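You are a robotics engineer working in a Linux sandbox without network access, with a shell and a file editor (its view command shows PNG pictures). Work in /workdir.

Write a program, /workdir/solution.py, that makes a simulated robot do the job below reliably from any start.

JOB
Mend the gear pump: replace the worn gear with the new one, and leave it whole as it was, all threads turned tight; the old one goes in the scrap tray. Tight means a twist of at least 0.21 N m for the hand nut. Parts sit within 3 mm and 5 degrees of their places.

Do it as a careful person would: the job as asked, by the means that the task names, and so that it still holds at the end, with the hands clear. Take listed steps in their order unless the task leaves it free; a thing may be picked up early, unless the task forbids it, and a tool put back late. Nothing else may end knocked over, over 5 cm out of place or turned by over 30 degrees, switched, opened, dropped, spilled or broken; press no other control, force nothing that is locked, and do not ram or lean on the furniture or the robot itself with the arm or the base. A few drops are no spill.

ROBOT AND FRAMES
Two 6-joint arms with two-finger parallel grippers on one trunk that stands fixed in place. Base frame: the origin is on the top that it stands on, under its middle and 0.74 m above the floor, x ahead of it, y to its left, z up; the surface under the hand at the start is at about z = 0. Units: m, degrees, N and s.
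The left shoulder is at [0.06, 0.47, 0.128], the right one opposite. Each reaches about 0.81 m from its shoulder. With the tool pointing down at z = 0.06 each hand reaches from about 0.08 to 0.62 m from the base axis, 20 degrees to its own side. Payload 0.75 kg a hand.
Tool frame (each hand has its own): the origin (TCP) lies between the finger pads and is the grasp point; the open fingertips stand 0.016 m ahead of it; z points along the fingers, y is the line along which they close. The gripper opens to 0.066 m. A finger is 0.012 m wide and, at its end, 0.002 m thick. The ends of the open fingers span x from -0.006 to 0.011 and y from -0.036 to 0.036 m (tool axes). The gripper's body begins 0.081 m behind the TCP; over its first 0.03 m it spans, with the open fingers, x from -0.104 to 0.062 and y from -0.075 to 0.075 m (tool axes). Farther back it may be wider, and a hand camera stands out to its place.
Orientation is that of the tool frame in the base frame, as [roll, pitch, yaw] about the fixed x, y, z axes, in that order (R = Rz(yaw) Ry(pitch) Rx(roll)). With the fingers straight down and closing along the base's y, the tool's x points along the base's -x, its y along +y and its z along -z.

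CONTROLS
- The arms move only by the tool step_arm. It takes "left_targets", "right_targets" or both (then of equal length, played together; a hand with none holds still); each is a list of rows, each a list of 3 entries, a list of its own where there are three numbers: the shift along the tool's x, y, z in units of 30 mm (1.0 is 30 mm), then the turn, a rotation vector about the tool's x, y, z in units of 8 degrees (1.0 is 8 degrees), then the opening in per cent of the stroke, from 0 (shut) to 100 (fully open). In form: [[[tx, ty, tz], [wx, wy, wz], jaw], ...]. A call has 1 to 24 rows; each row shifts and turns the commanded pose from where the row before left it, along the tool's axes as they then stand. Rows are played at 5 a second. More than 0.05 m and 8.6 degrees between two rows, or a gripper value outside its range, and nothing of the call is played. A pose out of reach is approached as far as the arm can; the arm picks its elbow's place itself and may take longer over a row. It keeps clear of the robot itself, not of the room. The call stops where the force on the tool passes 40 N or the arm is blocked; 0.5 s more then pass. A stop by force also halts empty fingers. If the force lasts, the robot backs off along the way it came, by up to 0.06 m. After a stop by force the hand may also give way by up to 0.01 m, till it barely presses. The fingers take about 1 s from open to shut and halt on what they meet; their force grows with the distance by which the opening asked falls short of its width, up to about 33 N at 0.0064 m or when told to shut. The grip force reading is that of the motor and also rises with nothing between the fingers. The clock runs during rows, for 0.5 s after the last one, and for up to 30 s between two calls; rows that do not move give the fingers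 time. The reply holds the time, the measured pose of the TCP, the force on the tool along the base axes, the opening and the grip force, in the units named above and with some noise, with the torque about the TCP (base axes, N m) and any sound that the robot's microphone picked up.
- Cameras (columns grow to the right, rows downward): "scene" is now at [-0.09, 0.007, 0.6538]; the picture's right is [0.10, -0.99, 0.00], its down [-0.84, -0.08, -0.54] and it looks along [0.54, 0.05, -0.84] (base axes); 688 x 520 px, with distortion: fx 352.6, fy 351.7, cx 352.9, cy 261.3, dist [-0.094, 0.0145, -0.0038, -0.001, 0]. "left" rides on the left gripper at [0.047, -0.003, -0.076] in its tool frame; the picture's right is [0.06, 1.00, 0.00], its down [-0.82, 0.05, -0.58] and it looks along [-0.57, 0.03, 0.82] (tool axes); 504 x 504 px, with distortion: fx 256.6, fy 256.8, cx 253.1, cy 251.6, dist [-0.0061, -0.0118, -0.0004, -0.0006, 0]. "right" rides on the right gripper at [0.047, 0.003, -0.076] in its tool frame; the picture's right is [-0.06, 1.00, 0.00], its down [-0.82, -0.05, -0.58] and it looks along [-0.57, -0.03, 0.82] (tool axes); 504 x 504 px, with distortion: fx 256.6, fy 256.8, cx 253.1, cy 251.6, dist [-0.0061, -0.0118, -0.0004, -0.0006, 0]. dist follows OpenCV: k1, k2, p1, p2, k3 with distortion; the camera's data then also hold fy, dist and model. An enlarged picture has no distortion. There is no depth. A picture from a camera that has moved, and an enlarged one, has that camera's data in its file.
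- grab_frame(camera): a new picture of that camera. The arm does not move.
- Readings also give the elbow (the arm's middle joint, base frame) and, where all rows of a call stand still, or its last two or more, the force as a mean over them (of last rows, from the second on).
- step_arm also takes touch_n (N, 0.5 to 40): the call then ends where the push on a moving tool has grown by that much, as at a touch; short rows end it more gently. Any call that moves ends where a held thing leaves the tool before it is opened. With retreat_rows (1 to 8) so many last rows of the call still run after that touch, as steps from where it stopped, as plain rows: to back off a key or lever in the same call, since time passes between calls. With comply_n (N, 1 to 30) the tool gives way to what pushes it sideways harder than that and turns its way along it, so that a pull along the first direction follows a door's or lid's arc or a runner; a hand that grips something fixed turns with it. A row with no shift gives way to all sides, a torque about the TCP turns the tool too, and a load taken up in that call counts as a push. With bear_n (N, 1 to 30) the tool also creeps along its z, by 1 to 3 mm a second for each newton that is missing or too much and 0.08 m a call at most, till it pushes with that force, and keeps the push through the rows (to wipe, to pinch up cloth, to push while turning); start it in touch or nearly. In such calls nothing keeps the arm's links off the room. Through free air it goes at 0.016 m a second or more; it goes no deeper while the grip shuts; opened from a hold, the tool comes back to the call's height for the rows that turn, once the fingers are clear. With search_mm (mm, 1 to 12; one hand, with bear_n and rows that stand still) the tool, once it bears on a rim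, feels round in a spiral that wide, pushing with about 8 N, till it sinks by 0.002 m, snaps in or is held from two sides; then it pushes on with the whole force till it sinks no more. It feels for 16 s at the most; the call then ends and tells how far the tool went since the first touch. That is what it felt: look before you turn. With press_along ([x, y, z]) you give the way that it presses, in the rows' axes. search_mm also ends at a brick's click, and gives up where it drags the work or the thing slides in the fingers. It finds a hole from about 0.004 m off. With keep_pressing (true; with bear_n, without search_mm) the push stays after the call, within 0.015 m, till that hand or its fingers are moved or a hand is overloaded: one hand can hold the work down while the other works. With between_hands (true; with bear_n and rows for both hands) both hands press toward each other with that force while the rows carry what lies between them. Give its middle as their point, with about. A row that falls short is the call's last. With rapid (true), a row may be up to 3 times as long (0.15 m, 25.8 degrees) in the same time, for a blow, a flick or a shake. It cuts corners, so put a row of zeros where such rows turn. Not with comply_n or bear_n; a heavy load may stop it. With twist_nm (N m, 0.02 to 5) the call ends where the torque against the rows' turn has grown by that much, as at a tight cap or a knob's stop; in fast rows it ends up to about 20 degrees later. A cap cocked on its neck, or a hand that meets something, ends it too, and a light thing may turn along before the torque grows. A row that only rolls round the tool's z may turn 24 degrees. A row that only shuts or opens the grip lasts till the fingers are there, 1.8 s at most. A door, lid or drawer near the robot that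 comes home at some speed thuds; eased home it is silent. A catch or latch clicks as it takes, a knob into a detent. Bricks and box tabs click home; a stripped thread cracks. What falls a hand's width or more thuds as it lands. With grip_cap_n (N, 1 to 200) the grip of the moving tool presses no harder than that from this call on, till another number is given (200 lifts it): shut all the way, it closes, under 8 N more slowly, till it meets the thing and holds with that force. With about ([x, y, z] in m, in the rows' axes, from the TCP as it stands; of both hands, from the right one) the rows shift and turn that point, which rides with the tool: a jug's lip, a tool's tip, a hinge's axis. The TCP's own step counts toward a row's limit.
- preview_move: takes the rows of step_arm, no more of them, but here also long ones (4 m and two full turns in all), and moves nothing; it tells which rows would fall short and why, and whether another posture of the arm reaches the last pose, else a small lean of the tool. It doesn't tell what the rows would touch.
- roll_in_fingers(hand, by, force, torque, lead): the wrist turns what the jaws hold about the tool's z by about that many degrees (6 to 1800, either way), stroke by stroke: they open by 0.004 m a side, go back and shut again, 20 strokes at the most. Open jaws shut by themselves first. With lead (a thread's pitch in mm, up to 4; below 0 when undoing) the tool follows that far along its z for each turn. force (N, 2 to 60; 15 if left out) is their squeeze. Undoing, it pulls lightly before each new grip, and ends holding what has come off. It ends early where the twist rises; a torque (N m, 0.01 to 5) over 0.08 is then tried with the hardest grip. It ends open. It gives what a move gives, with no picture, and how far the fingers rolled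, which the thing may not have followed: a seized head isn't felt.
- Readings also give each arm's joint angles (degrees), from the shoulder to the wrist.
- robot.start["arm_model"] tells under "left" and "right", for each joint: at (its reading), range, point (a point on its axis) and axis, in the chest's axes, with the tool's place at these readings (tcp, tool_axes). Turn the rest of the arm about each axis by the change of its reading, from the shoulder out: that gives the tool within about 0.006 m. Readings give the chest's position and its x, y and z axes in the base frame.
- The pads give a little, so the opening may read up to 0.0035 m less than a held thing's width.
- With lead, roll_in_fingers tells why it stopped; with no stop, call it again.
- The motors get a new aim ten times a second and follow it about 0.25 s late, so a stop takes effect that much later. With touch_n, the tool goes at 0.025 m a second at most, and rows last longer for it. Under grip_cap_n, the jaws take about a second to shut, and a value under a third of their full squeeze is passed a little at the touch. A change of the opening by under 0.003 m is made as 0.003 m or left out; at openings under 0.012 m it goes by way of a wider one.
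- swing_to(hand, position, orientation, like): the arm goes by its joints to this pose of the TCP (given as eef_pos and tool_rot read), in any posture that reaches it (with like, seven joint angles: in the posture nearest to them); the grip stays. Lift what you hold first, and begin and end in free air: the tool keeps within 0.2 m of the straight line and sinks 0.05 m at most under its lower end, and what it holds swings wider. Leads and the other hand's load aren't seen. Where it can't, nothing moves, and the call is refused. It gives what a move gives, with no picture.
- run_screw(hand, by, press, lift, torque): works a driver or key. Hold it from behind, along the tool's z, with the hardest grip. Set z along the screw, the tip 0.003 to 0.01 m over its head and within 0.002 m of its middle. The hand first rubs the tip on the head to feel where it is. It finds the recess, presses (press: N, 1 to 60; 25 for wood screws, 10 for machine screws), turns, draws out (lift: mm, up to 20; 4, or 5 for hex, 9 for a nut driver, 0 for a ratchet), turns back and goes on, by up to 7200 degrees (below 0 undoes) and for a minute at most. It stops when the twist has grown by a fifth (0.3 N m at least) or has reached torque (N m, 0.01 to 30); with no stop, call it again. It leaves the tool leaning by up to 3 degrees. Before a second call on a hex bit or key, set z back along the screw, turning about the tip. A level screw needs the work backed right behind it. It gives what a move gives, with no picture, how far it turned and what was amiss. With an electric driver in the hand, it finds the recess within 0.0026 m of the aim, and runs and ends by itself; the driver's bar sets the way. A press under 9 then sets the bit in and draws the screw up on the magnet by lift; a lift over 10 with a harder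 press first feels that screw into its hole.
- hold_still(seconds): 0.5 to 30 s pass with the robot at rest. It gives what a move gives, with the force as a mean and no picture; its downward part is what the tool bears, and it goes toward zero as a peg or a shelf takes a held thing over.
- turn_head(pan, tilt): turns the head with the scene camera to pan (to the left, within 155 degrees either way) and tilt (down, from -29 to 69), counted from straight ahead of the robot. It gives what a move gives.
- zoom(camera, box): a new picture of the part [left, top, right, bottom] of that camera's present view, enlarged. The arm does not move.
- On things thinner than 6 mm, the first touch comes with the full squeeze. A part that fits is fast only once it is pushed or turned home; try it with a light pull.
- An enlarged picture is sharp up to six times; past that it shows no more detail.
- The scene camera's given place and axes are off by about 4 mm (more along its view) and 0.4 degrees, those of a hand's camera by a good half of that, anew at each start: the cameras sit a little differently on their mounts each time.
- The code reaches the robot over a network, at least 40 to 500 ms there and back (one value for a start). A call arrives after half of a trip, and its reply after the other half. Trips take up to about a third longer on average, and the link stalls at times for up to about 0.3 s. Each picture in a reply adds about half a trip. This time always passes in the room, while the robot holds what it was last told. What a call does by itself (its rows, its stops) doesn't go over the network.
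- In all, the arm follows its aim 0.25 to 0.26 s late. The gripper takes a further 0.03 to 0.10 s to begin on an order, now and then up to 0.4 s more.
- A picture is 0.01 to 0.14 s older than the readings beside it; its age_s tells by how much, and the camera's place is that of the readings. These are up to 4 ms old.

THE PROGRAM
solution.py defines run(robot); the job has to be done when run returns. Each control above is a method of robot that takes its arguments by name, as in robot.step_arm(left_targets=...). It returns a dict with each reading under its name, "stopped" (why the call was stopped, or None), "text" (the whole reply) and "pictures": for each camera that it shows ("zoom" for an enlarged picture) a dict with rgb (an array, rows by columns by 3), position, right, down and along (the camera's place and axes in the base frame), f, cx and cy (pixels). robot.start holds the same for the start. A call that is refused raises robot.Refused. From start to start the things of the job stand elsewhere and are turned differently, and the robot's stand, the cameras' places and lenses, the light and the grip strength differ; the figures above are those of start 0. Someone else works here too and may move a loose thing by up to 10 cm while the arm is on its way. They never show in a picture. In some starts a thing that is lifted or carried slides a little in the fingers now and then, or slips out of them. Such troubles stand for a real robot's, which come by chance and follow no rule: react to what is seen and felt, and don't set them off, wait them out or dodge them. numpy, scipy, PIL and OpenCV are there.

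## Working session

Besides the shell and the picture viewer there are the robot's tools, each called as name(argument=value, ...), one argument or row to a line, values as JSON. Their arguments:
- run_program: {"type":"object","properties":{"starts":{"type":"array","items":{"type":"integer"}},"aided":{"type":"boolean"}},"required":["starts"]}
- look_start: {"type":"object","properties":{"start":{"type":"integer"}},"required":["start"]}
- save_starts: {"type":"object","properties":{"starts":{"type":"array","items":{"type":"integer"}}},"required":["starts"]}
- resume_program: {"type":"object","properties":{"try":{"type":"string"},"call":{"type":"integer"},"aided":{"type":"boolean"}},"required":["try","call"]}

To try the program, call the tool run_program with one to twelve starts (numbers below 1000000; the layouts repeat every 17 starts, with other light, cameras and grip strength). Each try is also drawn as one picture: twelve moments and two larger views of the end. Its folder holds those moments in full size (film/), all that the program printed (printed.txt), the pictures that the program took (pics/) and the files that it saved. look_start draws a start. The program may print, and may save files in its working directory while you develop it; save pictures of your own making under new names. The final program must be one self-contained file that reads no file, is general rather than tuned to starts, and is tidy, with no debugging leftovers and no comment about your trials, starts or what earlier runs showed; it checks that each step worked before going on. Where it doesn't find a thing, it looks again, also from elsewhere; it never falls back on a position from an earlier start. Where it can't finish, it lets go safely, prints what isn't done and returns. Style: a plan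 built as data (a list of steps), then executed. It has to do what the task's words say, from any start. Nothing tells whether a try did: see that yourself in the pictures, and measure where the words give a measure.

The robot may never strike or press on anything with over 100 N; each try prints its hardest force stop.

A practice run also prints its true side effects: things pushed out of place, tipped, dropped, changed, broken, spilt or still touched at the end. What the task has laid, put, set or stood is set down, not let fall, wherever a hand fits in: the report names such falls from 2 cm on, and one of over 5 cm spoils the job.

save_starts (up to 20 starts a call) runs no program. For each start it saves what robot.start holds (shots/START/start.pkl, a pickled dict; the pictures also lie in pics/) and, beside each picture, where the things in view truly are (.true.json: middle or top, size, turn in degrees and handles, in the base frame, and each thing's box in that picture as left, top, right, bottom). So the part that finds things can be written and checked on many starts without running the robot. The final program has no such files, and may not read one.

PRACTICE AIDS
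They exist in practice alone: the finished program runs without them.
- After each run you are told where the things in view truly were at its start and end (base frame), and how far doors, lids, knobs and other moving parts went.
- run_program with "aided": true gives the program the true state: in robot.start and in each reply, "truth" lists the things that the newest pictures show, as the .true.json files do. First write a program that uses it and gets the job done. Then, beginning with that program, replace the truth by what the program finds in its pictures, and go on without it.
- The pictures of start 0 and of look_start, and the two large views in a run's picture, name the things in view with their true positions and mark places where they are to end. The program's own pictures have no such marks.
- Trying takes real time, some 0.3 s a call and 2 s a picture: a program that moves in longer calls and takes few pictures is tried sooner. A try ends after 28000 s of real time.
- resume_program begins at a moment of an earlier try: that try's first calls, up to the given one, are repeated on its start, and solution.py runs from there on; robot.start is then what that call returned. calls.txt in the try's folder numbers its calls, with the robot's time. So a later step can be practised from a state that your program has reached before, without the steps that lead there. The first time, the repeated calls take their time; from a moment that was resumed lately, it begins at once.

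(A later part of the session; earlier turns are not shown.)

```bash
cd /workdir && cat src/70_fitter.py src/90_plan.py work/dev.py work/j2.py mk work/log.sh work/fits.py work/lib.py
```

```text
# ----------------------------------------------------------------------------
# The work. Each step goes on from whatever state it finds, so it can be tried again.
# ----------------------------------------------------------------------------

TIGHT = 0.32  # N m
FREE_PULL = 19  # N: a nut that takes more to lift is still on its thread
OVER_BOSS = 86 * MM


class Fitter:
    def __init__(self, robot):
        self.arm = Arm(robot)
        self.bench = Bench(robot, self.arm)

    # Taking hold and letting go

    def reach_round(self, thing):
        """Brings the open fingers round a thing that has just been located."""
        arm, bench = self.arm, self.bench
        tool = bench.best_grasp(thing, thing.pose)
        above = shift(z=thing.shape[0].top + 8 * MM - thing.hold[1] if thing.is_plate else 20 * MM)
        arm.jaw = thing.jaw
        if abs(arm.aim(tool)[2]) > 30 * DEG:
            bench.travel(shift(z=30 * MM) @ above @ tool)
        arm.move(above @ tool)
        if not bench.seen_again(thing):
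            raise Trouble('a part is no longer where it was')
        tool = thing.grasp(thing.pose, yaw_of(tool))
        arm.settle(above @ tool, (1.5, 9, 2, 3), tries=2)
        arm.move(tool, 8 * MM)
        arm.settle(tool, (0.8, 1.1, 0.8, 1.5), tries=2)

    def close_on(self, thing):
        arm = self.arm
        grip = inv(arm.pose) @ thing.facing(thing.pose, yaw_of(arm.pose))
        arm.queue_rest()
        arm.queue_jaw(0)
        arm.play()
        if abs(arm.opening - thing.width) > 3 * MM:
            raise Trouble('the fingers did not close on the part')
        self.bench.held, self.bench.grip = thing, grip

    def let_go(self, jaw):
        arm, bench = self.arm, self.bench
        bench.solids()
        bench.held, arm.load = None, 0.0
        arm.queue_rest()
        arm.queue_jaw(jaw)
        arm.play()

    def take(self, thing, unless):
        """Lifts the thing clear, unless it already lies as it should. Tells whether it is held."""
        arm, bench = self.arm, self.bench
        if bench.held is not thing:
            bench.locate(thing)
            if unless(thing):
                return False
            self.reach_round(thing)
            if thing.shape is NUT and bench.in_pump(thing):
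                self.unscrew(thing)
            else:
                self.close_on(thing)
        arm.load = thing.weight
        bench.solids()
        if bench.in_pump(thing):
            rise = thing.entry + 12 * MM - bench.raised(thing)
            axis = (bench.pump @ thing.home - thing.pose)[:2, 3].clip(-MM, MM) / 2
            arm.push(shift(*axis, max(rise, 0)) @ arm.pose, 5 * MM)
        else:
            arm.push(shift(z=20 * MM) @ arm.pose, 7 * MM)
        bench.check_grip()
        return True

    def lay_down(self, pose):
        """Sets the held thing down in this pose and rises over it."""
        arm, bench, thing = self.arm, self.bench, self.bench.held
        bench.travel(shift(z=25 * MM) @ pose @ inv(bench.grip))
        bench.check_grip()
        tool = pose @ inv(bench.grip)
        arm.move(shift(z=12 * MM) @ tool, 7 * MM)
        arm.push(shift(z=-12 * MM) @ tool, 2.5 * MM, touch_n=8)
        self.let_go(min(thing.jaw + 8 * MM, STROKE))
        arm.move(shift(z=thing.height - thing.hold[1] + 30 * MM) @ arm.pose, 15 * MM)
        if not bench.seen_near(thing, [thing.pose], 8 * MM):
            raise Trouble('a part did not stay where it was set down')

    def recover(self):
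        """After a trouble: keeps a part that is still held, else opens the fingers and rises."""
        arm, bench, thing = self.arm, self.bench, self.bench.held
        arm.rows = []
        if thing and abs(arm.opening - thing.width) < 4 * MM:
            return
        self.let_go(thing.jaw if thing else max(arm.opening + 6 * MM, arm.jaw))
        arm.push(shift(z=max(0.13 - arm.pose[2, 3], 0)) @ arm.pose, 15 * MM)

    # Nuts

    def stroke(self, nut, way, pace=None, **options):
        """Turns a nut by the wrist's whole range, clockwise if way is 1. Tells whether it went all the way."""
        arm, bench = self.arm, self.bench
        home = bench.pump @ nut.home
        place = *home[:2, 3], max(nut.pose[2, 3] + nut.hold[1], OVER_BOSS) + TIP
        arm.queue_rest(downward(place, yaw_of(arm.pose)))
        arm.queue_jaw(nut.jaw)
        arm.queue_roll(arm.angles[5] - way * WRIST_END)
        arm.play()
        arm.settle(downward(place, yaw_of(arm.pose)), (1.5, 1.5, 1, 8), tries=2)
        before = arm.angles[5]
        arm.queue_rest()
        arm.queue_jaw(0)
        arm.queue(shift(z=-2 * MM if way > 0 else 0) @ arm.command)
        arm.queue_roll(before + way * WRIST_END, pace)
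        whole = arm.play(**options)
        if abs(arm.opening - nut.width) > 3 * MM:
            raise Trouble('the fingers did not close on the nut')
        height = bench.raised(nut) + (arm.angles[5] - before) / (2 * np.pi) * PITCH
        nut.pose = home @ shift(z=np.clip(height, 0, THREAD))
        return whole

    def unscrew(self, nut):
        """Turns a nut between the open fingers until a light pull lifts it."""
        arm, bench = self.arm, self.bench
        for _ in range(11):
            self.stroke(nut, -1)
            if bench.raised(nut) > THREAD - PITCH / 2:
                tool = arm.pose
                arm.push(shift(z=4.5 * MM) @ tool, 2 * MM)
                if (arm.pose - tool)[2, 3] > 2.2 * MM and arm.pull < FREE_PULL:
                    bench.held, bench.grip = nut, inv(tool) @ nut.facing(nut.pose, yaw_of(tool))
                    return
                arm.push(tool)
        raise Trouble('the nut does not come off')

    def resists(self):
        """Whether the gripped nut stands a slow twist of the wanted torque."""
        arm = self.arm
        for _ in range(4):
            arm.queue_roll(2 * DEG)
            arm.play()
            if arm.torque > TIGHT:
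                return True
        return False

    def screw_on(self, nut):
        arm, bench = self.arm, self.bench
        self.put_in(nut)
        self.reach_round(nut)
        for _ in range(11):
            pace = 10 * DEG if bench.raised(nut) < 2 * PITCH else None
            if not self.stroke(nut, 1, pace, twist_nm=TIGHT) and self.resists():
                break
        else:
            raise Trouble('the nut does not get tight')
        arm.queue_jaw(nut.jaw)
        arm.play()
        arm.move(shift(z=40 * MM) @ arm.pose, 15 * MM)
        if not bench.seen_in_pump(nut) or bench.raised(nut) > 1.5 * MM:
            raise Trouble('the nut is not down on the cover')

    # The other steps

    def find_pump(self, _):
        arm, bench = self.arm, self.bench
        bench.face_the_work()
        for view in bench.lookouts(AREA.mean((0, 1))):
            bench.pump = bench.pump_in(view)
            if bench.pump is not None:
                arm.jaw = STROKE
                arm.travel(bench.pump @ downward((0, 0, 0.16), np.pi / 2), 0.2)
                if bench.eye.calibrate() and bench.first_bearings():
                    for thing in bench.things.values():
                        thing.pose = None if thing.home is None else bench.pump @ thing.home
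                    return
        raise Trouble('the pump is nowhere to be seen')

    def set_aside(self, thing):
        if self.take(thing, unless=self.bench.is_aside):
            self.lay_down(self.bench.free_spot(thing))

    def tell_gears(self, worn):
        """Finds out in which pocket the worn gear is."""
        bench = self.bench
        drive, new = bench.things['drive gear'], bench.things['new gear']
        for yaw in (0, np.pi / 2):
            bench.travel(bench.pump @ downward((0, 0, 0.125), yaw))
            for pockets in (POCKETS, POCKETS[::-1]):
                for gear, x in zip((drive, worn, new), pockets + pockets[1:]):
                    gear.home = shift(x * MM, 0, 15.3 * MM)
                drive.pose, worn.pose = bench.pump @ drive.home, bench.pump @ worn.home
                if bench.seen_in_pump(worn) and bench.seen_in_pump(drive):
                    return
        raise Trouble('the gears cannot be told apart')

    def scrap(self, gear):
        bench, tray = self.bench, self.bench.things['tray']
        if self.take(gear, unless=bench.is_in_tray):
            bench.locate(tray)
            self.lay_down(level((*tray.pose[:2, 3], TRAY_FLOOR), yaw_of(self.arm.pose)))

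    def seat_for(self, thing, yaw):
        """The thing's pose in the pump that is turned nearest to yaw; a gear's meshes with the drive gear."""
        bench = self.bench
        seat = bench.pump @ thing.home
        if thing.shape is GEAR:
            seat = seat @ turn(z=thing.period / 2 - yaw_of(inv(bench.pump) @ bench.things['drive gear'].pose))
        return thing.facing(shift(z=THREAD * (thing.shape is NUT)) @ seat, yaw)

    def lower_to(self, pose):
        """Lowers the held thing to this pose. Tells whether it got there."""
        arm, bench, thing = self.arm, self.bench, self.bench.held
        arm.push(shift(z=-2 * MM) @ pose @ inv(bench.grip), 4 * MM, touch_n=22)
        bench.check_grip()
        return (thing.pose - pose)[2, 3] < 2 * MM and tilt_of(thing.pose) < 4 * DEG

    def put_in(self, thing):
        arm, bench = self.arm, self.bench
        if not self.take(thing, unless=bench.is_seated):
            return
        home = bench.pump @ thing.home
        seat = self.seat_for(thing, yaw_of(home) + np.pi * (thing.shape is GEAR and thing.home[0, 3] > 0))
        bench.travel(shift(z=STUD_TOP + 12 * MM - seat[2, 3]) @ seat @ inv(bench.grip))
        bench.check_grip()
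        if thing.shape is not GEAR:
            bench.take_bearings()
        elif not bench.seen_in_pump(bench.things['drive gear']):
            raise Trouble('the drive gear is not to be seen')
        seat = self.seat_for(thing, yaw_of(seat))
        mouth = shift(z=home[2, 3] + thing.entry - seat[2, 3]) @ seat
        arm.move(shift(z=7 * MM) @ mouth @ inv(bench.grip), 12 * MM)
        for aside in np.array([(0, 0), (0, 0), (0.8, 0), (-0.8, 0), (0, 0.8), (0, -0.8)]) * MM:
            arm.move(shift(*aside, 3 * MM) @ mouth @ inv(bench.grip), 4 * MM)
            bench.take_bearings()
            bench.check_grip()
            arm.settle(shift(*aside, 2.5 * MM) @ mouth @ inv(bench.grip), (0.45, 1.3, 0.6, 0.35),
                       ahead=TIP + thing.hold[1])
            if self.lower_to(shift(*aside, -5 * MM) @ mouth) and self.lower_to(seat):
                break
            arm.push(shift(z=7 * MM) @ mouth @ inv(bench.grip), 5 * MM)
        else:
            raise Trouble('a part does not go in')
        self.let_go(thing.jaw)
        arm.move(shift(z=thing.height - thing.hold[1] + 25 * MM) @ arm.pose, 15 * MM)
        if not (bench.seen_in_pump(thing) and bench.is_seated(thing)):
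            raise Trouble('a part is not down in its place')

    def withdraw(self, _):
        self.arm.jaw = STROKE
        self.bench.travel(self.bench.pump @ downward((0, 0, 0.25)))


# ----------------------------------------------------------------------------
# The plan
# ----------------------------------------------------------------------------

PLAN = [
    ('find the pump', Fitter.find_pump, None),
    ('take off the left nut', Fitter.set_aside, 'left nut'),
    ('take off the right nut', Fitter.set_aside, 'right nut'),
    ('lift off the cover', Fitter.set_aside, 'cover'),
    ('lift off the bearing plate', Fitter.set_aside, 'bearing plate'),
    ('lift off the wear plate', Fitter.set_aside, 'wear plate'),
    ('find the worn gear', Fitter.tell_gears, 'worn gear'),
    ('put the worn gear in the scrap tray', Fitter.scrap, 'worn gear'),
    ('put in the new gear', Fitter.put_in, 'new gear'),
    ('put back the wear plate', Fitter.put_in, 'wear plate'),
    ('put back the bearing plate', Fitter.put_in, 'bearing plate'),
    ('put back the cover', Fitter.put_in, 'cover'),
    ('screw on the left nut', Fitter.screw_on, 'left nut'),
    ('screw on the right nut', Fitter.screw_on, 'right nut'),
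    ('go over the left nut again', Fitter.screw_on, 'left nut'),
    ('take the hand away', Fitter.withdraw, None),
]
ATTEMPTS = 5


def carry_out(fitter, step, refusal):
    """Tries a step until it has worked. Tells whether it has."""
    words, action, name = step
    for attempt in range(ATTEMPTS):
        try:
            if attempt:
                fitter.recover()
            action(fitter, fitter.bench.things.get(name))
            return True
        except (Trouble, refusal) as trouble:
            print(f'{words}: {trouble}')
    return False


def run(robot):
    fitter = Fitter(robot)
    for number, step in enumerate(PLAN):
        if not carry_out(fitter, step, robot.Refused):
            print('Not done:', '; '.join(words for words, _, _ in PLAN[number:]))
            return
    print('The pump is mended.')


# ============================ development wrapper ============================
import pickle, os, time, glob, json, traceback
np.set_printoptions(precision=2, suppress=True, linewidth=170)
def tw(T):
    t=to_twist(T); return np.r_[t[:3]/MM,t[3:]/DEG]
class G: fitter=None; robot=None; f=None; nfit=0; true0=None; t0=time.time(); tag=''; truth=[]
def log(*a):
    G.f.write(' '.join(str(x) for x in a)+'\n'); G.f.flush()
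def PP():
    p=G.fitter and G.fitter.bench.pump
    return np.eye(4) if p is None or p is False else p
def show_pose(T):
    T=inv(PP())@T; return '%s yaw %.1f tilt %s'%(T[:3,3]/MM,yaw_of(T)/DEG,T[:2,2]/DEG)
def true_lines(*names):
    for t in G.truth:
        if any(n in t['name'] for n in names) and G.true0 is not None:
            c=np.array(t.get('centre',t.get('top')))-[*G.true0,0]
            if norm(c)<.45: log('        TRUE',t['name'],np.array([c[1],-c[0],c[2]])/MM,'yaw',t['yaw']-90,'tilt',t.get('tilt'),t.get('foot_top_z'))
class Proxy:
    def __init__(s,robot): s.r=robot; s.start=robot.start; s.Refused=robot.Refused; s.n=0; s.last=robot.start; s.t=robot.start.get('t')
    def __getattr__(s,name):
        fn=getattr(s.r,name)
        def call(**k):
            r=fn(**k); s.n+=1; s.last=r; s.t=r.get('t',s.t)
            if r.get('truth'): G.truth=r['truth']
            o={a:b for a,b in k.items() if 'targets' not in a}
            line='%d %s %s'%(s.n,name,o or '')
            if 'left_targets' in k:
                rows=k['left_targets']; line+=' rows %d d %s w %s jaw %.1f'%(len(rows),np.sum([x[0] for x in rows],0)*30,np.sum([x[1] for x in rows],0)*8,rows[-1][2]*.66)
            if 'left_eef_pos' in r:
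                line+='\n      t %.1f (%.0f) F %s M %s open %.1f grip %.1f q5 %.1f'%(r['t'],time.time()-G.t0,np.array(r['left_contact_force']),np.array(r['left_moment']),r['left_opening']*1e3,r['left_grasp_force'],r['left_joint angles'][6])
                if G.fitter:
                    arm=G.fitter.arm; old=dict(arm.__dict__); arm.note(r); line+=' tip '+show_pose(arm.pose@shift(z=TIP)); arm.__dict__.update(old)
                if r.get('stopped'): line+='\n      STOP '+r['stopped']
                if r.get('sound'): line+='\n      SOUND '+str(r['sound'])
            log(line)
            return r
        return call
_fit_edges=fit_edges
def fit_edges(view,shape,guess,doubt,others=(),**o):
    fit=_fit_edges(view,shape,guess,doubt,others,**o); G.nfit+=1
    name=next((k for k,v in globals().items() if v is shape and k.isupper()),'other')
    log('    fit %d %s sup %.2f n %d %s  off %s'%(G.nfit,name,fit.support,fit.count,show_pose(view.pose@fit.pose),tw(inv(guess)@fit.pose)))
    im=((view.rgb/255)**.8*255).astype(np.uint8)
    for pose,col in ((guess,(255,0,255)),(fit.pose,(0,255,0))):
        p=visible_edges(shape,pose,others)[0]; px=view.project(apply(pose,p))
        for u in px[view.shows(px)][::1 if col[1] else 3]: cv2.circle(im,tuple(int(x) for x in np.rint(u*16)),12,col,-1,cv2.LINE_AA,4)
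    cv2.putText(im,'%d %s %.2f c%d'%(G.nfit,name,fit.support,G.robot.n),(4,18),0,.6,(255,255,0),2)
    cv2.imwrite('fit_%04d.jpg'%G.nfit,im[...,::-1],[1,88])
    d={k:v for k,v in view.__dict__.items() if k not in('rgb','blocked')}
    G.fits.append(dict(n=G.nfit,call=G.robot.n,name=name,view=d,blocked=cv2.imencode('.png',view.blocked)[1],guess=guess,doubt=doubt,options=o,pose=fit.pose,pump=PP(),truth=G.truth,
        others=[(next((k for k,v in globals().items() if v is s and k.isupper()),None),p) for s,p in others]))
    return fit
G.fits=[]
_recognise=Bench.recognise
def recognise(self,thing,*a):
    found=_recognise(self,thing,*a); name=next(k for k,v in self.things.items() if v is thing)
    log('    recognise',name,found); true_lines(name.split()[-1] if 'nut' in name else name); return found
Bench.recognise=recognise
def traced(cls,*names):
    for name in names:
        def make(fn,name):
            def call(self,*a,**k):
                log('  >',name); return fn(self,*a,**k)
            return call
        setattr(cls,name,make(getattr(cls,name),name))
traced(Fitter,*[n for n in Fitter.__dict__ if n[0]!='_' and not any(s[1] is getattr(Fitter,n) for s in PLAN)]); traced(Bench,'locate','inspect','check_grip','free_spot','travel')
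def print(*a):
    import builtins; builtins.print(*a); log('PRINT',*a)
def save_state(fitter,number):
    b=fitter.bench; cut=lambda o,*k:{a:v for a,v in o.__dict__.items() if a not in k}
    state=dict(number=number,t=G.robot.t,call=G.robot.n,start=G.start,true0=G.true0,arm=cut(fitter.arm,'robot','reply'),eye=cut(b.eye,'robot','arm','lens'),lens=b.eye.lens.__dict__,
        bench=cut(b,'robot','arm','eye','things','held','scene'),scene=b.scene.__dict__,held=next((k for k,v in b.things.items() if v is b.held),None),things={k:(v.home,v.pose) for k,v in b.things.items()})
    for k in('lens','scene'): state[k]=dict(state[k],rgb=state[k]['rgb'].astype(np.uint8)[:1,:1],blocked=state[k]['blocked'].shape)
    pickle.dump(state,open('ckpt_%02d.pkl'%number,'wb'))
def load_state(robot):
    states=[pickle.load(open(f,'rb')) for f in sorted(glob.glob('/workdir/runs/*_start%d*/ckpt_*.pkl'%G.start))]
    s=min(states[::-1],key=lambda s:abs(s['t']-robot.start['t'])+50*norm(s['arm']['reading'][:3,3]-robot.start['left_eef_pos']))
    print('resuming at step',s['number'],'t',s['t'],robot.start['t'])
    def new(cls,d): o=cls.__new__(cls); o.__dict__.update(d); return o
    view=lambda d:new(View,dict(d,blocked=np.zeros(d['blocked'],np.uint8)))
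    arm=new(Arm,dict(s['arm'],robot=robot)); arm.note(robot.start)
    b=new(Bench,dict(s['bench'],robot=robot,arm=arm,things=loose_things(),scene=view(s['scene']),eye=new(HandCamera,dict(s['eye'],robot=robot,arm=arm,lens=view(s['lens'])))))
    for k,(home,pose) in s['things'].items(): b.things[k].home,b.things[k].pose=home,pose
    b.held=b.things.get(s['held']); G.true0=s['true0']; robot.n=s['call']
    return new(Fitter,dict(arm=arm,bench=b)),s['number']
def steps(fitter,first,last):
    for number in range(first,min(last,len(PLAN))):
        log('=====',number,PLAN[number][0]); ok=carry_out(fitter,PLAN[number],G.robot.Refused)
        print('step',number,PLAN[number][0],'ok' if ok else 'FAILED','call',G.robot.n,'t',G.robot.t,'real %.0f'%(time.time()-G.t0))
        log('LEADS',(fitter.arm.leads/DEG).ravel())
        if not ok: return False
        if 'left_eef_pos' not in G.robot.last: G.robot.hold_still(seconds=.5)
        save_state(fitter,number+1); print('   checkpoint',number+1,'at call',G.robot.n)
        pickle.dump(G.fits,open('fits.pkl','wb'))
    return True
def run(robot):
    G.f=open('calls.log','a'); G.start=int(os.getcwd().split('_start')[-1].split('_')[0]); G.robot=robot=Proxy(robot); G.t0=time.time()
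    for t in robot.start.get('truth',[]):
        if t['name']=='pump cover': G.true0=t['centre'][:2]
    try:
        fitter,first=load_state(robot) if robot.start['t']>1 else (Fitter(robot),0)
        G.fitter=fitter; job(fitter,first)
    except Exception: print(traceback.format_exc())
    finally: pickle.dump(G.fits,open('fits.pkl','wb'))
ATTEMPTS=3
def job(fitter,first): steps(fitter,first,99)
#!/bin/bash
# mk [job] : build solution.py (with a job: wrapped for development)
cd /workdir
if [ -z "$1" ]; then cat src/*.py > solution.py; else cat src/*.py work/dev.py work/$1.py > solution.py; fi
python3 -m py_compile solution.py && wc -l solution.py
#!/bin/bash
# log.sh RUN_START from to : compact log between steps
d=$(ls -d /workdir/runs/${1/_/_start}* | head -1)
awk -v a=$2 -v b=${3:-99} '/^===== /{on=($2>=a&&$2<=b)} on' $d/calls.log | grep -v "zoom {" | sed 's/step_arm //; s/  */ /g; s/\[ /[/g; s/ \]/]/g' | awk '/^ t /{printf "%s",$0; next} {printf "\n%s",$0}' | sed 's/stopped in row/row/; s/; the commanded.*//' | cut -c1-260; echo
# fits.py run cols size n n n ...   (run may be given anew as an argument containing '_')
import sys,cv2,glob,numpy as np
sys.path.insert(0,'/workdir/work')
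a=sys.argv[1:]; cols=int(a[0]); size=int(a[1]); ims=[]
for x in a[2:]:
    if '_' in x: run=glob.glob('/workdir/runs/'+x.replace('_','_start'))[0]; continue
    lo,_,hi=x.partition('-')
    for n in range(int(lo),int(hi or lo)+1):
        im=cv2.imread(f'{run}/fit_{n:04d}.jpg')
        if im is not None: ims.append(cv2.resize(im,(size,size),interpolation=cv2.INTER_AREA))
while len(ims)%cols: ims.append(np.zeros_like(ims[0]))
cv2.imwrite('/workdir/work/a.png',np.vstack([np.hstack(ims[i:i+cols]) for i in range(0,len(ims),cols)]))
import glob, sys, pickle
sys.path.insert(0,'/workdir/work')
for f in sorted(glob.glob('/workdir/src/[1-8]*.py')):
    exec(compile(open(f).read(), f, 'exec'))
from mont import mont
np.set_printoptions(precision=2, suppress=True, linewidth=170)
def tw(T):
    t=to_twist(T); return np.r_[t[:3]/MM,t[3:]/DEG]
def draw(view, items, scale=2, others=(), raw=None, gamma=1.0):
    im=view.rgb if raw is None else raw
    im=cv2.resize(((im/255.)**gamma*255).astype(np.uint8),None,fx=scale,fy=scale,interpolation=cv2.INTER_CUBIC)
    for k,(shape,pose) in enumerate(items):
        p,t,o=visible_edges(shape,pose,others)
        px=view.project(apply(pose,p)); px=px[view.shows(px)]
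        for u in (px+0.5)*scale-0.5:
            cv2.circle(im,tuple(np.rint(u*16).astype(int)),16,[(0,255,0),(255,0,255),(255,255,0),(0,255,255),(255,80,0)][k%5],-1,cv2.LINE_AA,4)
    return im
def read_pose(r,h='left'):
    return make_pose(r[h+'_eef_pos'],Rotation.from_euler('xyz',r[h+'_tool_rot'],degrees=True).as_matrix())
def load(d):
    L=pickle.load(open(d+'/log.pkl','rb'))
    for e in L:
        if 'view' in e:
            v=View.__new__(View); v.__dict__.update(e['view']); v.rgb=v.rgb.astype(np.float32); e['view']=v
    return L
def last(k=-1): return sorted(glob.glob('/workdir/runs/*'))[k]
```

```bash
cd /workdir && work/log.sh 018_1 8 8 | head -120; cat runs/018_start1/printed.txt; ls runs/018_start1 | grep -v fit_ 
```

```text
===== 8 put in the new gear
 > take
 > locate
 > inspect
 > travel
179 rows 10 d [113.91 -135.11 11.39] w [-0.32 0.71 16.84] jaw 26.0 t 333.5 (833) F [0.8 -4.1 6.] M [0.25 -0.05 0.] open 25.5 grip 0.0 q5 -14.1 tip [-72.73 213.01 97.19] yaw -15.0 tilt [-0.89 -0.07]
 fit 51 GEAR sup 0.06 n 12 [-62.72 201.86 -4.35] yaw -6.1 tilt [0.57 0.56] off [5.41 -11.26 -4.35 -0.63 0.49 2.95]
 recognise new gear False
 TRUE new gear [4. -111. 25.] yaw -177.0 tilt 0 [0.0, 0.05]
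 > inspect
 > travel
181 rows 19 d [432.35 91.04 -6.08] w [-1.37 -1.94 0.09] jaw 26.0 t 338.9 (844) F [1.2 -0.9 6.2] M [-0.17 0.17 0.05] open 25.5 grip 0.1 q5 -139.1 tip [309.07 4.49 99.33] yaw -15.1 tilt [0.89 -0.85]
 fit 52 GEAR sup 0.07 n 14 [320.38 5.61 -4.96] yaw -18.5 tilt [0.02 -0.24] off [8.98 3.35 -4.96 0.22 0.1 -0.53]
 recognise new gear False
 TRUE new gear [4. -111. 25.] yaw -177.0 tilt 0 [0.0, 0.05]
 > travel
183 rows 15 d [-306.03 58.96 -113.75] w [1.48 1.01 -14.62] jaw 26.0 t 343.5 (853) F [-8.5 8.2 -8.] M [-0.17 -0.29 -0.05] open 25.5 grip 0.1 q5 -49.1 tip [2.56 1.19 208.77] yaw -0.4 tilt [-0.68 -0.51]
184 grab_frame {'camera': 'left'}
 > inspect
 > travel
186 rows 10 d [20.59 112.98 114.38] w [-0.09 -0.31 14.62] jaw 26.0 t 347.3 (860) F [1.5 -1.1 5.3] M [0.18 0.21 0.] open 25.5 grip 0.1 q5 -75.9 tip [-0.04 -111.15 98.31] yaw -15.1 tilt [-0.55 -1.1]
 fit 53 GEAR sup 0.98 n 195 [-1.79 -110.79 2.48] yaw 3.3 tilt [0.18 -0.07] off [-6.1 0.17 2.48 0.08 0.17 -1.23]
 recognise new gear True
 TRUE new gear [4. -111. 25.] yaw -177.0 tilt 0 [0.0, 0.05]
 > reach_round
188 rows 3 d [-6.21 0.75 41.43] w [1.23 0.29 -0.11] jaw 26.0 t 349.4 (866) F [2.5 -0.7 6.1] M [0.24 0.22 -0.05] open 25.5 grip 0.0 q5 -75.4 tip [-4.7 -109.27 57.34] yaw -15.2 tilt [0.1 0.15]
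 fit 54 GEAR sup 0.00 n 0 [-1.79 -110.79 2.48] yaw 3.3 tilt [0.18 -0.07] off [0. 0. 0. 0. 0. 0.]
 recognise new gear False
 TRUE new gear [-75. -121. 21.] yaw -173.0 tilt 62 [-0.007, 0.048]
PRINT put in the new gear: a part is no longer where it was
 > recover
 > let_go
190 rows 3 d [1.11 2.48 -7.71] w [-1.17 -0.1 -0.03] jaw 31.5 t 351.7 (870) F [-3.6 2. -3.4] M [-0.11 -0.25 0.06] open 31.8 grip 0.0 q5 -75.4 tip [-4.79 -108.95 56.35] yaw -15.2 tilt [0.13 0.25]
191 rows 5 d [-1.86 -1.26 -67.58] w [-0.98 -0.46 0.24] jaw 31.5 t 353.6 (874) F [0.2 -1. -9.5] M [-0.05 -0.27 -0.02] open 31.8 grip 0.0 q5 -75.4 tip [-3.92 -108.86 114.54] yaw -15.2 tilt [0.38 0.48]
 > take
 > locate
 > inspect
 > travel
192 rows 5 d [0.83 1.26 33.62] w [0.89 0.26 -0.08] jaw 26.0 t 355.4 (876) F [0.9 -0.4 6.] M [0.11 0.34 0.01] open 25.5 grip 0.2 q5 -75.5 tip [-5.75 -111.92 98.84] yaw -15.4 tilt [-0.51 -0.91]
 fit 55 GEAR sup 0.00 n 0 [-1.79 -110.79 -0.] yaw 3.3 tilt [0. -0.] off [0. 0. 0. 0. 0. 0.]
 recognise new gear False
 TRUE new gear [-75. -121. 21.] yaw -173.0 tilt 62 [-0.007, 0.048]
 > inspect
 > travel
195 rows 7 d [-72.78 27.88 1.43] w [0.1 0.15 0.06] jaw 26.0 t 358.8 (884) F [2. -1.1 5.3] M [0.26 0.19 -0.05] open 25.5 grip 0.0 q5 -66.7 tip [-84.54 -118.7 98.68] yaw -15.2 tilt [-0.56 -0.94]
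 fit 56 GEAR sup 0.29 n 57 [-80.93 -120.75 1.98] yaw 8.3 tilt [-1.63 0.97] off [-1.83 -4.42 1.98 -1.19 -1.48 0.49]
 recognise new gear False
 TRUE new gear [-75. -121. 21.] yaw -173.0 tilt 62 [-0.007, 0.048]
 > travel
197 rows 9 d [78.03 -23.9 -116.62] w [-0.12 -0.07 -14.69] jaw 26.0 t 362.1 (889) F [3.4 -2.9 -6.1] M [-0.15 -0.28 -0.01] open 25.5 grip 0.1 q5 -61.3 tip [-1.18 -111.67 196.18] yaw -0.6 tilt [0.73 0.98]
198 grab_frame {'camera': 'left'}
 > travel
200 rows 9 d [-105.39 -95.55 2.75] w [0.12 0.51 -0.01] jaw 26.0 t 365.8 (896) F [-2.3 3.3 -7.] M [-0.02 0.05 -0.05] open 25.5 grip 0.0 q5 -38.5 tip [-98.48 -11.83 200.31] yaw -0.1 tilt [0.68 0.48]
201 grab_frame {'camera': 'left'}
 > travel
203 rows 14 d [284.85 89.59 -2.86] w [-0.52 -1.06 0.04] jaw 26.0 t 370.3 (905) F [-12. -0.7 -5.3] M [0.09 0.16 0.01] open 25.5 grip 0.1 q5 -90.5 tip [177.84 -108.62 206.47] yaw -0.4 tilt [0.12 -0.34]
204 grab_frame {'camera': 'left'}
PRINT put in the new gear: a part is nowhere to be seen
 > recover
 > let_go
206 rows 3 d [-0.41 -2.83 -1.88] w [-0.44 0.2 0.08] jaw 31.5 t 372.9 (910) F [-4.9 0.3 -2.1] M [-0.06 -0.11 -0.03] open 31.8 grip 0.1 q5 -90.5 tip [177.93 -109.05 206.86] yaw -0.4 tilt [0.12 -0.44]
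207 rows 1 d [-0.06 -0.07 -0.76] w [-0.01 -0.06 0.05] jaw 31.5 t 373.9 (912) F [-4.6 0.9 -6.4] M [-0.04 -0.32 0.01] open 31.8 grip 0.0 q5 -90.5 tip [177.88 -108.91 206.93] yaw -0.4 tilt [0.12 -0.44]
 > take
 > locate
 > inspect
 > travel
209 rows 14 d [-255.01 51.85 121.46] w [0.98 0.51 14.53] jaw 26.0 t 378.2 (921) F [2. -1.2 4.6] M [0.23 0.11 -0.04] open 25.5 grip 0.0 q5 -66.9 tip [-82.27 -117.94 98.32] yaw -15.2 tilt [-0.43 -0.56]
 fit 57 GEAR sup 0.25 n 51 [-72.94 -119.04 1.12] yaw -9.0 tilt [-2.41 0.89] off [7.15 -1.82 1.12 -0.5 -2.52 -0.]
 recognise new gear False
 TRUE new gear [-75. -121. 21.] yaw -173.0 tilt 62 [-0.007, 0.048]
 > inspect
 > travel
211 rows 16 d [-91.64 -322.28 2.63] w [0.04 1.21 -0.1] jaw 26.0 t 383.0 (931) F [1. -1.2 7.] M [0.27 0. -0.06] open 25.5 grip 0.0 q5 -14.2 tip [-71.71 214.18 99.57] yaw -15.2 tilt [-1.27 0.05]
 fit 58 GEAR sup 0.06 n 12 [-62.82 202.01 -4.87] yaw -6.1 tilt [0.57 0.61] off [5.29 -11.13 -4.87 -0.68 0.49 2.94]
 recognise new gear False
 TRUE new gear [-75. -121. 21.] yaw -173.0 tilt 62 [-0.007, 0.048]
 > travel
213 rows 13 d [112.21 196.89 -119.74] w [0.03 -1.12 -14.57] jaw 26.0 t 387.1 (936) F [-7.3 7.3 -7.5] M [-0.2 -0.25 0.05] open 25.5 grip 0.1 q5 -49.0 tip [2.89 0.41 207.16] yaw -0.1 tilt [-0.47 -0.42]
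214 grab_frame {'camera': 'left'}
 > travel
216 rows 9 d [103.48 66.89 -1.74] w [-0.22 -0.55 0.03] jaw 26.0 t 390.7 (943) F [-11.2 3. -5.7] M [0.08 -0.03 0.03] open 25.5 grip 0.0 q5 -73.6 tip [99.84 -67.57 207.15] yaw -0.1 tilt [-0.05 -0.69]
217 grab_frame {'camera': 'left'}
 > travel
219 rows 11 d [-198.69 7.74 2.89] w [0.19 0.62 -0.02] jaw 26.0 t 394.6 (949) F [-10.8 11.6 -8.4] M [-0.17 -0.24 -0.01] open 25.5 grip 0.0 q5 -45.8 tip [-97.85 -70.12 209.52] yaw -0.4 tilt [-0.4 -0.45]
220 grab_frame {'camera': 'left'}
 > travel
222 rows 10 d [-9.66 -170.87 1.58] w [0.01 0.57 -0.03] jaw 26.0 t 398.3 (957) F [3.6 -9.9 2.8] M [-0.17 -0.15 -0.04] open 25.5 grip 0.1 q5 -22.1 tip [-99.75 97.16 201.78] yaw -0.4 tilt [0.27 0.23]
223 grab_frame {'camera': 'left'}
 > travel
225 rows 14 d [284.82 89.23 -3.66] w [-0.45 -1.44 0.13] jaw 26.0 t 402.9 (967) F [-7.8 -1.2 -6.8] M [0.11 -0.08 0.] open 25.5 grip 0.1 q5 -89.2 tip [180.5 0.77 208.31] yaw -0.1 tilt [0.15 -0.9]
226 grab_frame {'camera': 'left'}
PRINT put in the new gear: a part is nowhere to be seen
PRINT step 8 put in the new gear FAILED call 227 t 402.9 real 970
LEADS [-0.27 -2.04 -0.82 -0.13 -0.27 -0.17 0.2 0.15 0.01 0.07 0.34 0.13]

step 0 find the pump ok call 7 t 6.5 real 17
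   checkpoint 1 at call 8
step 1 take off the left nut ok call 47 t 104.5 real 268
   checkpoint 2 at call 48
step 2 take off the right nut ok call 83 t 197.0 real 487
   checkpoint 3 at call 84
step 3 lift off the cover ok call 103 t 225.2 real 571
   checkpoint 4 at call 104
step 4 lift off the bearing plate ok call 124 t 254.9 real 654
   checkpoint 5 at call 125
step 5 lift off the wear plate ok call 148 t 289.6 real 739
   checkpoint 6 at call 149
step 6 find the worn gear ok call 154 t 296.1 real 755
   checkpoint 7 at call 155
step 7 put the worn gear in the scrap tray ok call 176 t 328.0 real 825
   checkpoint 8 at call 177
put in the new gear: a part is no longer where it was
put in the new gear: a part is nowhere to be seen
put in the new gear: a part is nowhere to be seen
step 8 put in the new gear FAILED call 227 t 402.9 real 970
calls.log
calls.txt
ckpt_01.pkl
ckpt_02.pkl
ckpt_03.pkl
ckpt_04.pkl
ckpt_05.pkl
ckpt_06.pkl
ckpt_07.pkl
ckpt_08.pkl
film
film.png
fits.pkl
pics
printed.txt
solution.py
```

```bash
cd /workdir && work/log.sh 018_10 7 7 | head -90; cat runs/018_start10/printed.txt
```

```text
===== 7 put the worn gear in the scrap tray
 > take
 > locate
 > travel
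156 rows 6 d [-19.62 0.04 3.34] w [-0.12 -0.13 14.41] jaw 26.0 t 285.8 (719) F [1.4 -0.1 6.9] M [0.34 0.17 0.04] open 25.6 grip 0.0 q5 -55.7 tip [-19.3 -0.98 111.34] yaw -14.2 tilt [-0.41 -0.67]
 fit 43 PUMP sup 0.99 n 288 [-0.31 -0.8 0.14] yaw -0.0 tilt [0.15 0.04] off [-0.31 -0.8 0.14 -0.04 0.15 -0.01]
 fit 44 GEAR sup 1.00 n 200 [-15.8 -0.6 15.38] yaw -18.1 tilt [0.17 -0.1] off [-0.19 -0.69 -0.02 0.04 0.2 -0.08]
 recognise worn gear True
 TRUE worn gear [-15. -0. 40.] yaw -162.0 tilt 0 [0.015, 0.065]
 > reach_round
159 rows 3 d [-2.87 -2.98 41.19] w [1.18 0.2 0.82] jaw 26.0 t 288.1 (723) F [1.9 -3.4 5.8] M [0.32 0.19 0.] open 25.6 grip 0.0 q5 -56.3 tip [-20.23 -0. 72.38] yaw -14.6 tilt [-0.02 0.1]
 fit 45 PUMP sup 0.95 n 193 [-0.44 -0.42 0.3] yaw -0.0 tilt [0.1 0.01] off [-0.44 -0.42 0.3 -0.01 0.1 -0.04]
 fit 46 GEAR sup 1.00 n 189 [-15.63 -0.48 15.45] yaw -18.1 tilt [0.07 -0.17] off [-0.07 -0.52 0.07 0.14 0.12 -0.11]
 recognise worn gear True
 TRUE worn gear [-15. -0. 40.] yaw -162.0 tilt 0 [0.015, 0.065]
162 rows 4 d [-0.06 -0.22 20.3] w [-0.18 0.14 -0.26] jaw 26.0 t 290.5 (729) F [0.6 -1.7 6.6] M [0.26 0.24 0.05] open 25.6 grip 0.1 q5 -56.2 tip [-19.53 0.13 51.04] yaw -14.4 tilt [-0.04 0.15]
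 > close_on
163 rows 3 d [-2.24 2.39 -6.77] w [-0.76 -0.8 0.19] jaw 0.0 t 292.0 (732) F [2.5 -2.8 0.2] M [0.36 0.16 -0.02] open 10.6 grip 33.1 q5 -55.8 tip [-19.53 0.41 50.81] yaw -14.3 tilt [0.14 0.02]
164 rows 9 d [1.7 4.85 -44.98] w [-1.39 -0.21 -0.72] jaw 0.0 t 294.5 (737) F [0.4 0.3 -10.1] M [-0.35 -0.21 0.02] open 10.6 grip 32.6 q5 -55.9 tip [-19.96 -0.52 88.53] yaw -14.4 tilt [-0.01 -0.17]
 > check_grip
 fit 47 GEAR sup 0.96 n 104 [-16.62 -1.53 53.71] yaw -18.2 tilt [0.09 -0.27] off [-0.48 -0.37 0.77 0.39 0.18 -0.08]
 recognise worn gear True
 TRUE worn gear [-17. -1. 78.] yaw -162.0 tilt 0 [0.053, 0.103]
 > locate
 > inspect
 > travel
167 rows 13 d [-206.22 -42.96 -61.39] w [-0.11 -1.28 -1.1] jaw 0.0 t 298.8 (750) F [-3.3 17. -6.3] M [-0.38 -0.08 -0.06] open 10.6 grip 32.8 q5 -27.9 tip [-207.7 91.89 147.4] yaw -14.3 tilt [-0.34 -0.18]
 fit 48 TRAY sup 0.64 n 75 [-204.01 89.26 1.79] yaw -75.6 tilt [0.3 0.37] off [5.3 3.64 1.79 -0.38 -0.29 0.9]
 recognise tray False
 TRUE scrap tray [-207. 82. 4.] yaw -166.0 tilt None None
 TRUE scrap tray [-207. 82. 18.] yaw -166.0 tilt 0 [0.0, 0.035]
 > travel
169 rows 12 d [225.5 71.52 -48.56] w [0.62 2.49 -15.43] jaw 0.0 t 302.6 (760) F [8. -10.5 3.8] M [-0.14 -0.04 0.01] open 10.6 grip 32.7 q5 -43.0 tip [-3.81 -0.53 202.79] yaw 0.6 tilt [-0.04 -0.41]
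170 grab_frame {'camera': 'left'}
 > travel
172 rows 9 d [100.63 68.77 9.09] w [1.21 1.53 0.09] jaw 0.0 t 305.8 (768) F [-9.5 2.8 -6.9] M [-0.09 -0.17 0.04] open 10.6 grip 33.4 q5 -68.0 tip [102.02 -66.07 207.13] yaw 0.8 tilt [-0.12 -0.86]
173 grab_frame {'camera': 'left'}
 > travel
175 rows 11 d [-203.7 -3.36 -10.82] w [-1.28 -1.85 -0.34] jaw 0.0 t 309.4 (778) F [-9.4 13. -9.3] M [-0.24 -0.28 -0.05] open 10.6 grip 33.5 q5 -40.1 tip [-97.32 -70.85 206.98] yaw 1.1 tilt [-0.5 -0.73]
176 grab_frame {'camera': 'left'}
 > travel
178 rows 10 d [2.59 -166.8 -12.79] w [-0.34 -1.76 0.17] jaw 0.0 t 312.8 (787) F [5.3 -13.1 5.] M [0.38 0.07 -0.02] open 10.6 grip 33.5 q5 -17.2 tip [-103.45 96.31 203.07] yaw 0.7 tilt [0.46 -0.04]
179 grab_frame {'camera': 'left'}
 > travel
181 rows 15 d [286.42 100.08 17.81] w [2.67 4.26 -0.07] jaw 0.0 t 317.2 (799) F [-6.2 -1.4 -3.4] M [0.09 0.35 0.05] open 10.6 grip 32.9 q5 -82.4 tip [180.31 4.3 206.] yaw 0.9 tilt [0.23 -0.88]
182 grab_frame {'camera': 'left'}
PRINT put the worn gear in the scrap tray: a part is nowhere to be seen
 > recover
 > take
184 rows 4 d [1.54 -0.19 -20.75] w [-0.32 0.19 -0.57] jaw 0.0 t 319.4 (805) F [-8.5 3. -10.1] M [-0.08 -0.39 -0.04] open 10.6 grip 32.9 q5 -82.2 tip [180.39 4.37 225.44] yaw 1.1 tilt [0.17 -1.16]
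 > check_grip
 fit 49 GEAR sup 0.95 n 103 [184.11 3.65 191.11] yaw -2.7 tilt [0.12 0.95] off [0.03 -0.33 0.68 -0.34 0.15 0.07]
 recognise worn gear True
 TRUE worn gear [184. -2. 216.] yaw -147.0 tilt 1 [0.19, 0.241]
 > locate
 > inspect
 > travel
187 rows 18 d [-407.18 -56.06 56.96] w [-2.85 -4.69 16.11] jaw 0.0 t 324.7 (819) F [-2.5 16.3 -5.5] M [-0.1 -0.02 -0.06] open 10.6 grip 32.9 q5 -27.8 tip [-206.26 91.16 146.62] yaw -13.9 tilt [-0.62 -0.12]
 fit 50 TRAY sup 0.71 n 83 [-203.52 87.17 0.97] yaw -75.6 tilt [0.48 -0.08] off [7.44 3.63 0.97 -0.44 0.19 0.94]
 recognise tray False
 TRUE scrap tray [-207. 82. 4.] yaw -166.0 tilt None None
 TRUE scrap tray [-207. 82. 18.] yaw -166.0 tilt 0 [0.0, 0.035]
 > travel
189 rows 12 d [225.26 72.02 -49.16] w [0.58 2.49 -15.43] jaw 0.0 t 328.6 (828) F [8.1 -10.3 4.] M [-0.05 -0.05 0.01] open 10.6 grip 33.6 q5 -43.3 tip [-1.38 -1.59 206.09] yaw 0.8 tilt [-0.05 -0.43]
190 grab_frame {'camera': 'left'}
 > travel
192 rows 9 d [100.46 69. 9.17] w [1.21 1.53 0.09] jaw 0.0 t 331.8 (837) F [-10.7 3. -6.7] M [0.1 0.39 0.03] open 10.6 grip 33.1 q5 -67.7 tip [100.97 -65.15 206.] yaw 0.7 tilt [0.07 -0.53]
193 grab_frame {'camera': 'left'}
 > travel
195 rows 11 d [-203.7 -3.29 -11.19] w [-1.28 -1.85 -0.34] jaw 0.0 t 335.4 (847) F [-9.4 13.5 -9.1] M [-0.28 -0.26 -0.03] open 10.6 grip 33.5 q5 -40.6 tip [-96.21 -72.76 206.63] yaw 0.9 tilt [-0.45 -0.45]
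196 grab_frame {'camera': 'left'}
 > travel
198 rows 10 d [2.3 -166.87 -12.28] w [-0.33 -1.76 0.17] jaw 0.0 t 338.8 (855) F [5.4 -13. 5.6] M [0.36 0.16 0.02] open 10.6 grip 32.9 q5 -17.0 tip [-101.31 96.96 202.58] yaw 1.0 tilt [0.37 0.16]
199 grab_frame {'camera': 'left'}
 > travel
201 rows 15 d [286.13 100.85 17.34] w [2.66 4.27 -0.06] jaw 0.0 t 343.2 (865) F [-8.4 -1.4 -5.2] M [0.07 0.35 0.07] open 10.6 grip 32.9 q5 -82.8 tip [180.62 6.21 204.56] yaw 0.8 tilt [0. -0.63]
202 grab_frame {'camera': 'left'}
PRINT put the worn gear in the scrap tray: a part is nowhere to be seen
 > recover
 > take
204 rows 4 d [2.34 -2.18 -19.11] w [0.06 0.03 -0.6] jaw 0.0 t 345.4 (872) F [-8.2 -0.7 -9.6] M [-0.02 -0.34 0.01] open 10.6 grip 33.4 q5 -82.7 tip [180.84 6.02 223.57] yaw 1.0 tilt [0.04 -0.81]
 > check_grip
 fit 51 GEAR sup 0.93 n 106 [184.65 5.45 187.21] yaw -1.5 tilt [1.26 0.95] off [0.15 -0.21 -1.58 -0.46 1.03 1.34]
 recognise worn gear True
 TRUE worn gear [184. -1. 211.] yaw -146.0 tilt 2 [0.185, 0.236]
 > locate
 > inspect
 > travel
207 rows 18 d [-407.84 -53.38 56.37] w [-3.21 -4.48 16.15] jaw 0.0 t 350.6 (884) F [-2.5 15.9 -6.5] M [-0.36 0.01 -0.06] open 10.6 grip 33.2 q5 -27.3 tip [-206.35 93.58 147.37] yaw -14.0 tilt [-0.53 -0.33]
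step 0 find the pump ok call 7 t 6.5 real 17
   checkpoint 1 at call 8
step 1 take off the left nut ok call 43 t 97.2 real 252
   checkpoint 2 at call 44
step 2 take off the right nut ok call 81 t 188.5 real 459
   checkpoint 3 at call 82
step 3 lift off the cover ok call 105 t 218.4 real 546
   checkpoint 4 at call 106
step 4 lift off the bearing plate ok call 125 t 245.2 real 627
   checkpoint 5 at call 126
step 5 lift off the wear plate ok call 148 t 275.9 real 702
   checkpoint 6 at call 149
step 6 find the worn gear ok call 154 t 280.9 real 714
   checkpoint 7 at call 155
put the worn gear in the scrap tray: a part is nowhere to be seen
put the worn gear in the scrap tray: a part is nowhere to be seen
put the worn gear in the scrap tray: a part is nowhere to be seen
step 7 put the worn gear in the scrap tray FAILED call 223 t 369.0 real 930
```

```bash
cd /workdir && python3 work/fits.py 3 500 018_10 48 50 018_1 53 54 56 57; ls runs/018_start1/pics | tail -40 | tr '\n' ' '; ls runs/018_start1/film; grep -n "" runs/018_start1/calls.txt | sed -n 183,195p | cut -c1-300
```

```text
231_zoom.json 231_zoom.png 233_left.json 233_left.png 234_zoom.json 234_zoom.png 236_left.json 236_left.png 237_zoom.json 237_zoom.png 239_left.json 239_left.png 240_zoom.json 240_zoom.png 243_zoom.json 243_zoom.png 246_zoom.json 246_zoom.png 248_zoom.json 248_zoom.png 250_left.json 250_left.png 251_zoom.json 251_zoom.png 253_left.json 253_left.png 254_zoom.json 254_zoom.png 256_left.json 256_left.png 257_zoom.json 257_zoom.png 260_left.json 260_left.png 261_zoom.json 261_zoom.png 263_left.json 263_left.png 264_zoom.json 264_zoom.png 00_0s.png
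01_22s.png
02_42s.png
03_76s.png
04_96s.png
05_126s.png
06_153s.png
07_193s.png
08_230s.png
09_290s.png
10_339s.png
11_404s.png
183:183 343.5 s step_arm
184:184 343.8 s grab_frame
185:185 344.3 s zoom
186:186 347.3 s step_arm
187:187 347.6 s zoom
188:188 349.4 s step_arm
189:189 349.7 s zoom
190:190 351.7 s step_arm
191:191 353.6 s step_arm
192:192 355.4 s step_arm
193:193 355.7 s zoom
194:194 356.4 s zoom
195:195 358.8 s step_arm
```

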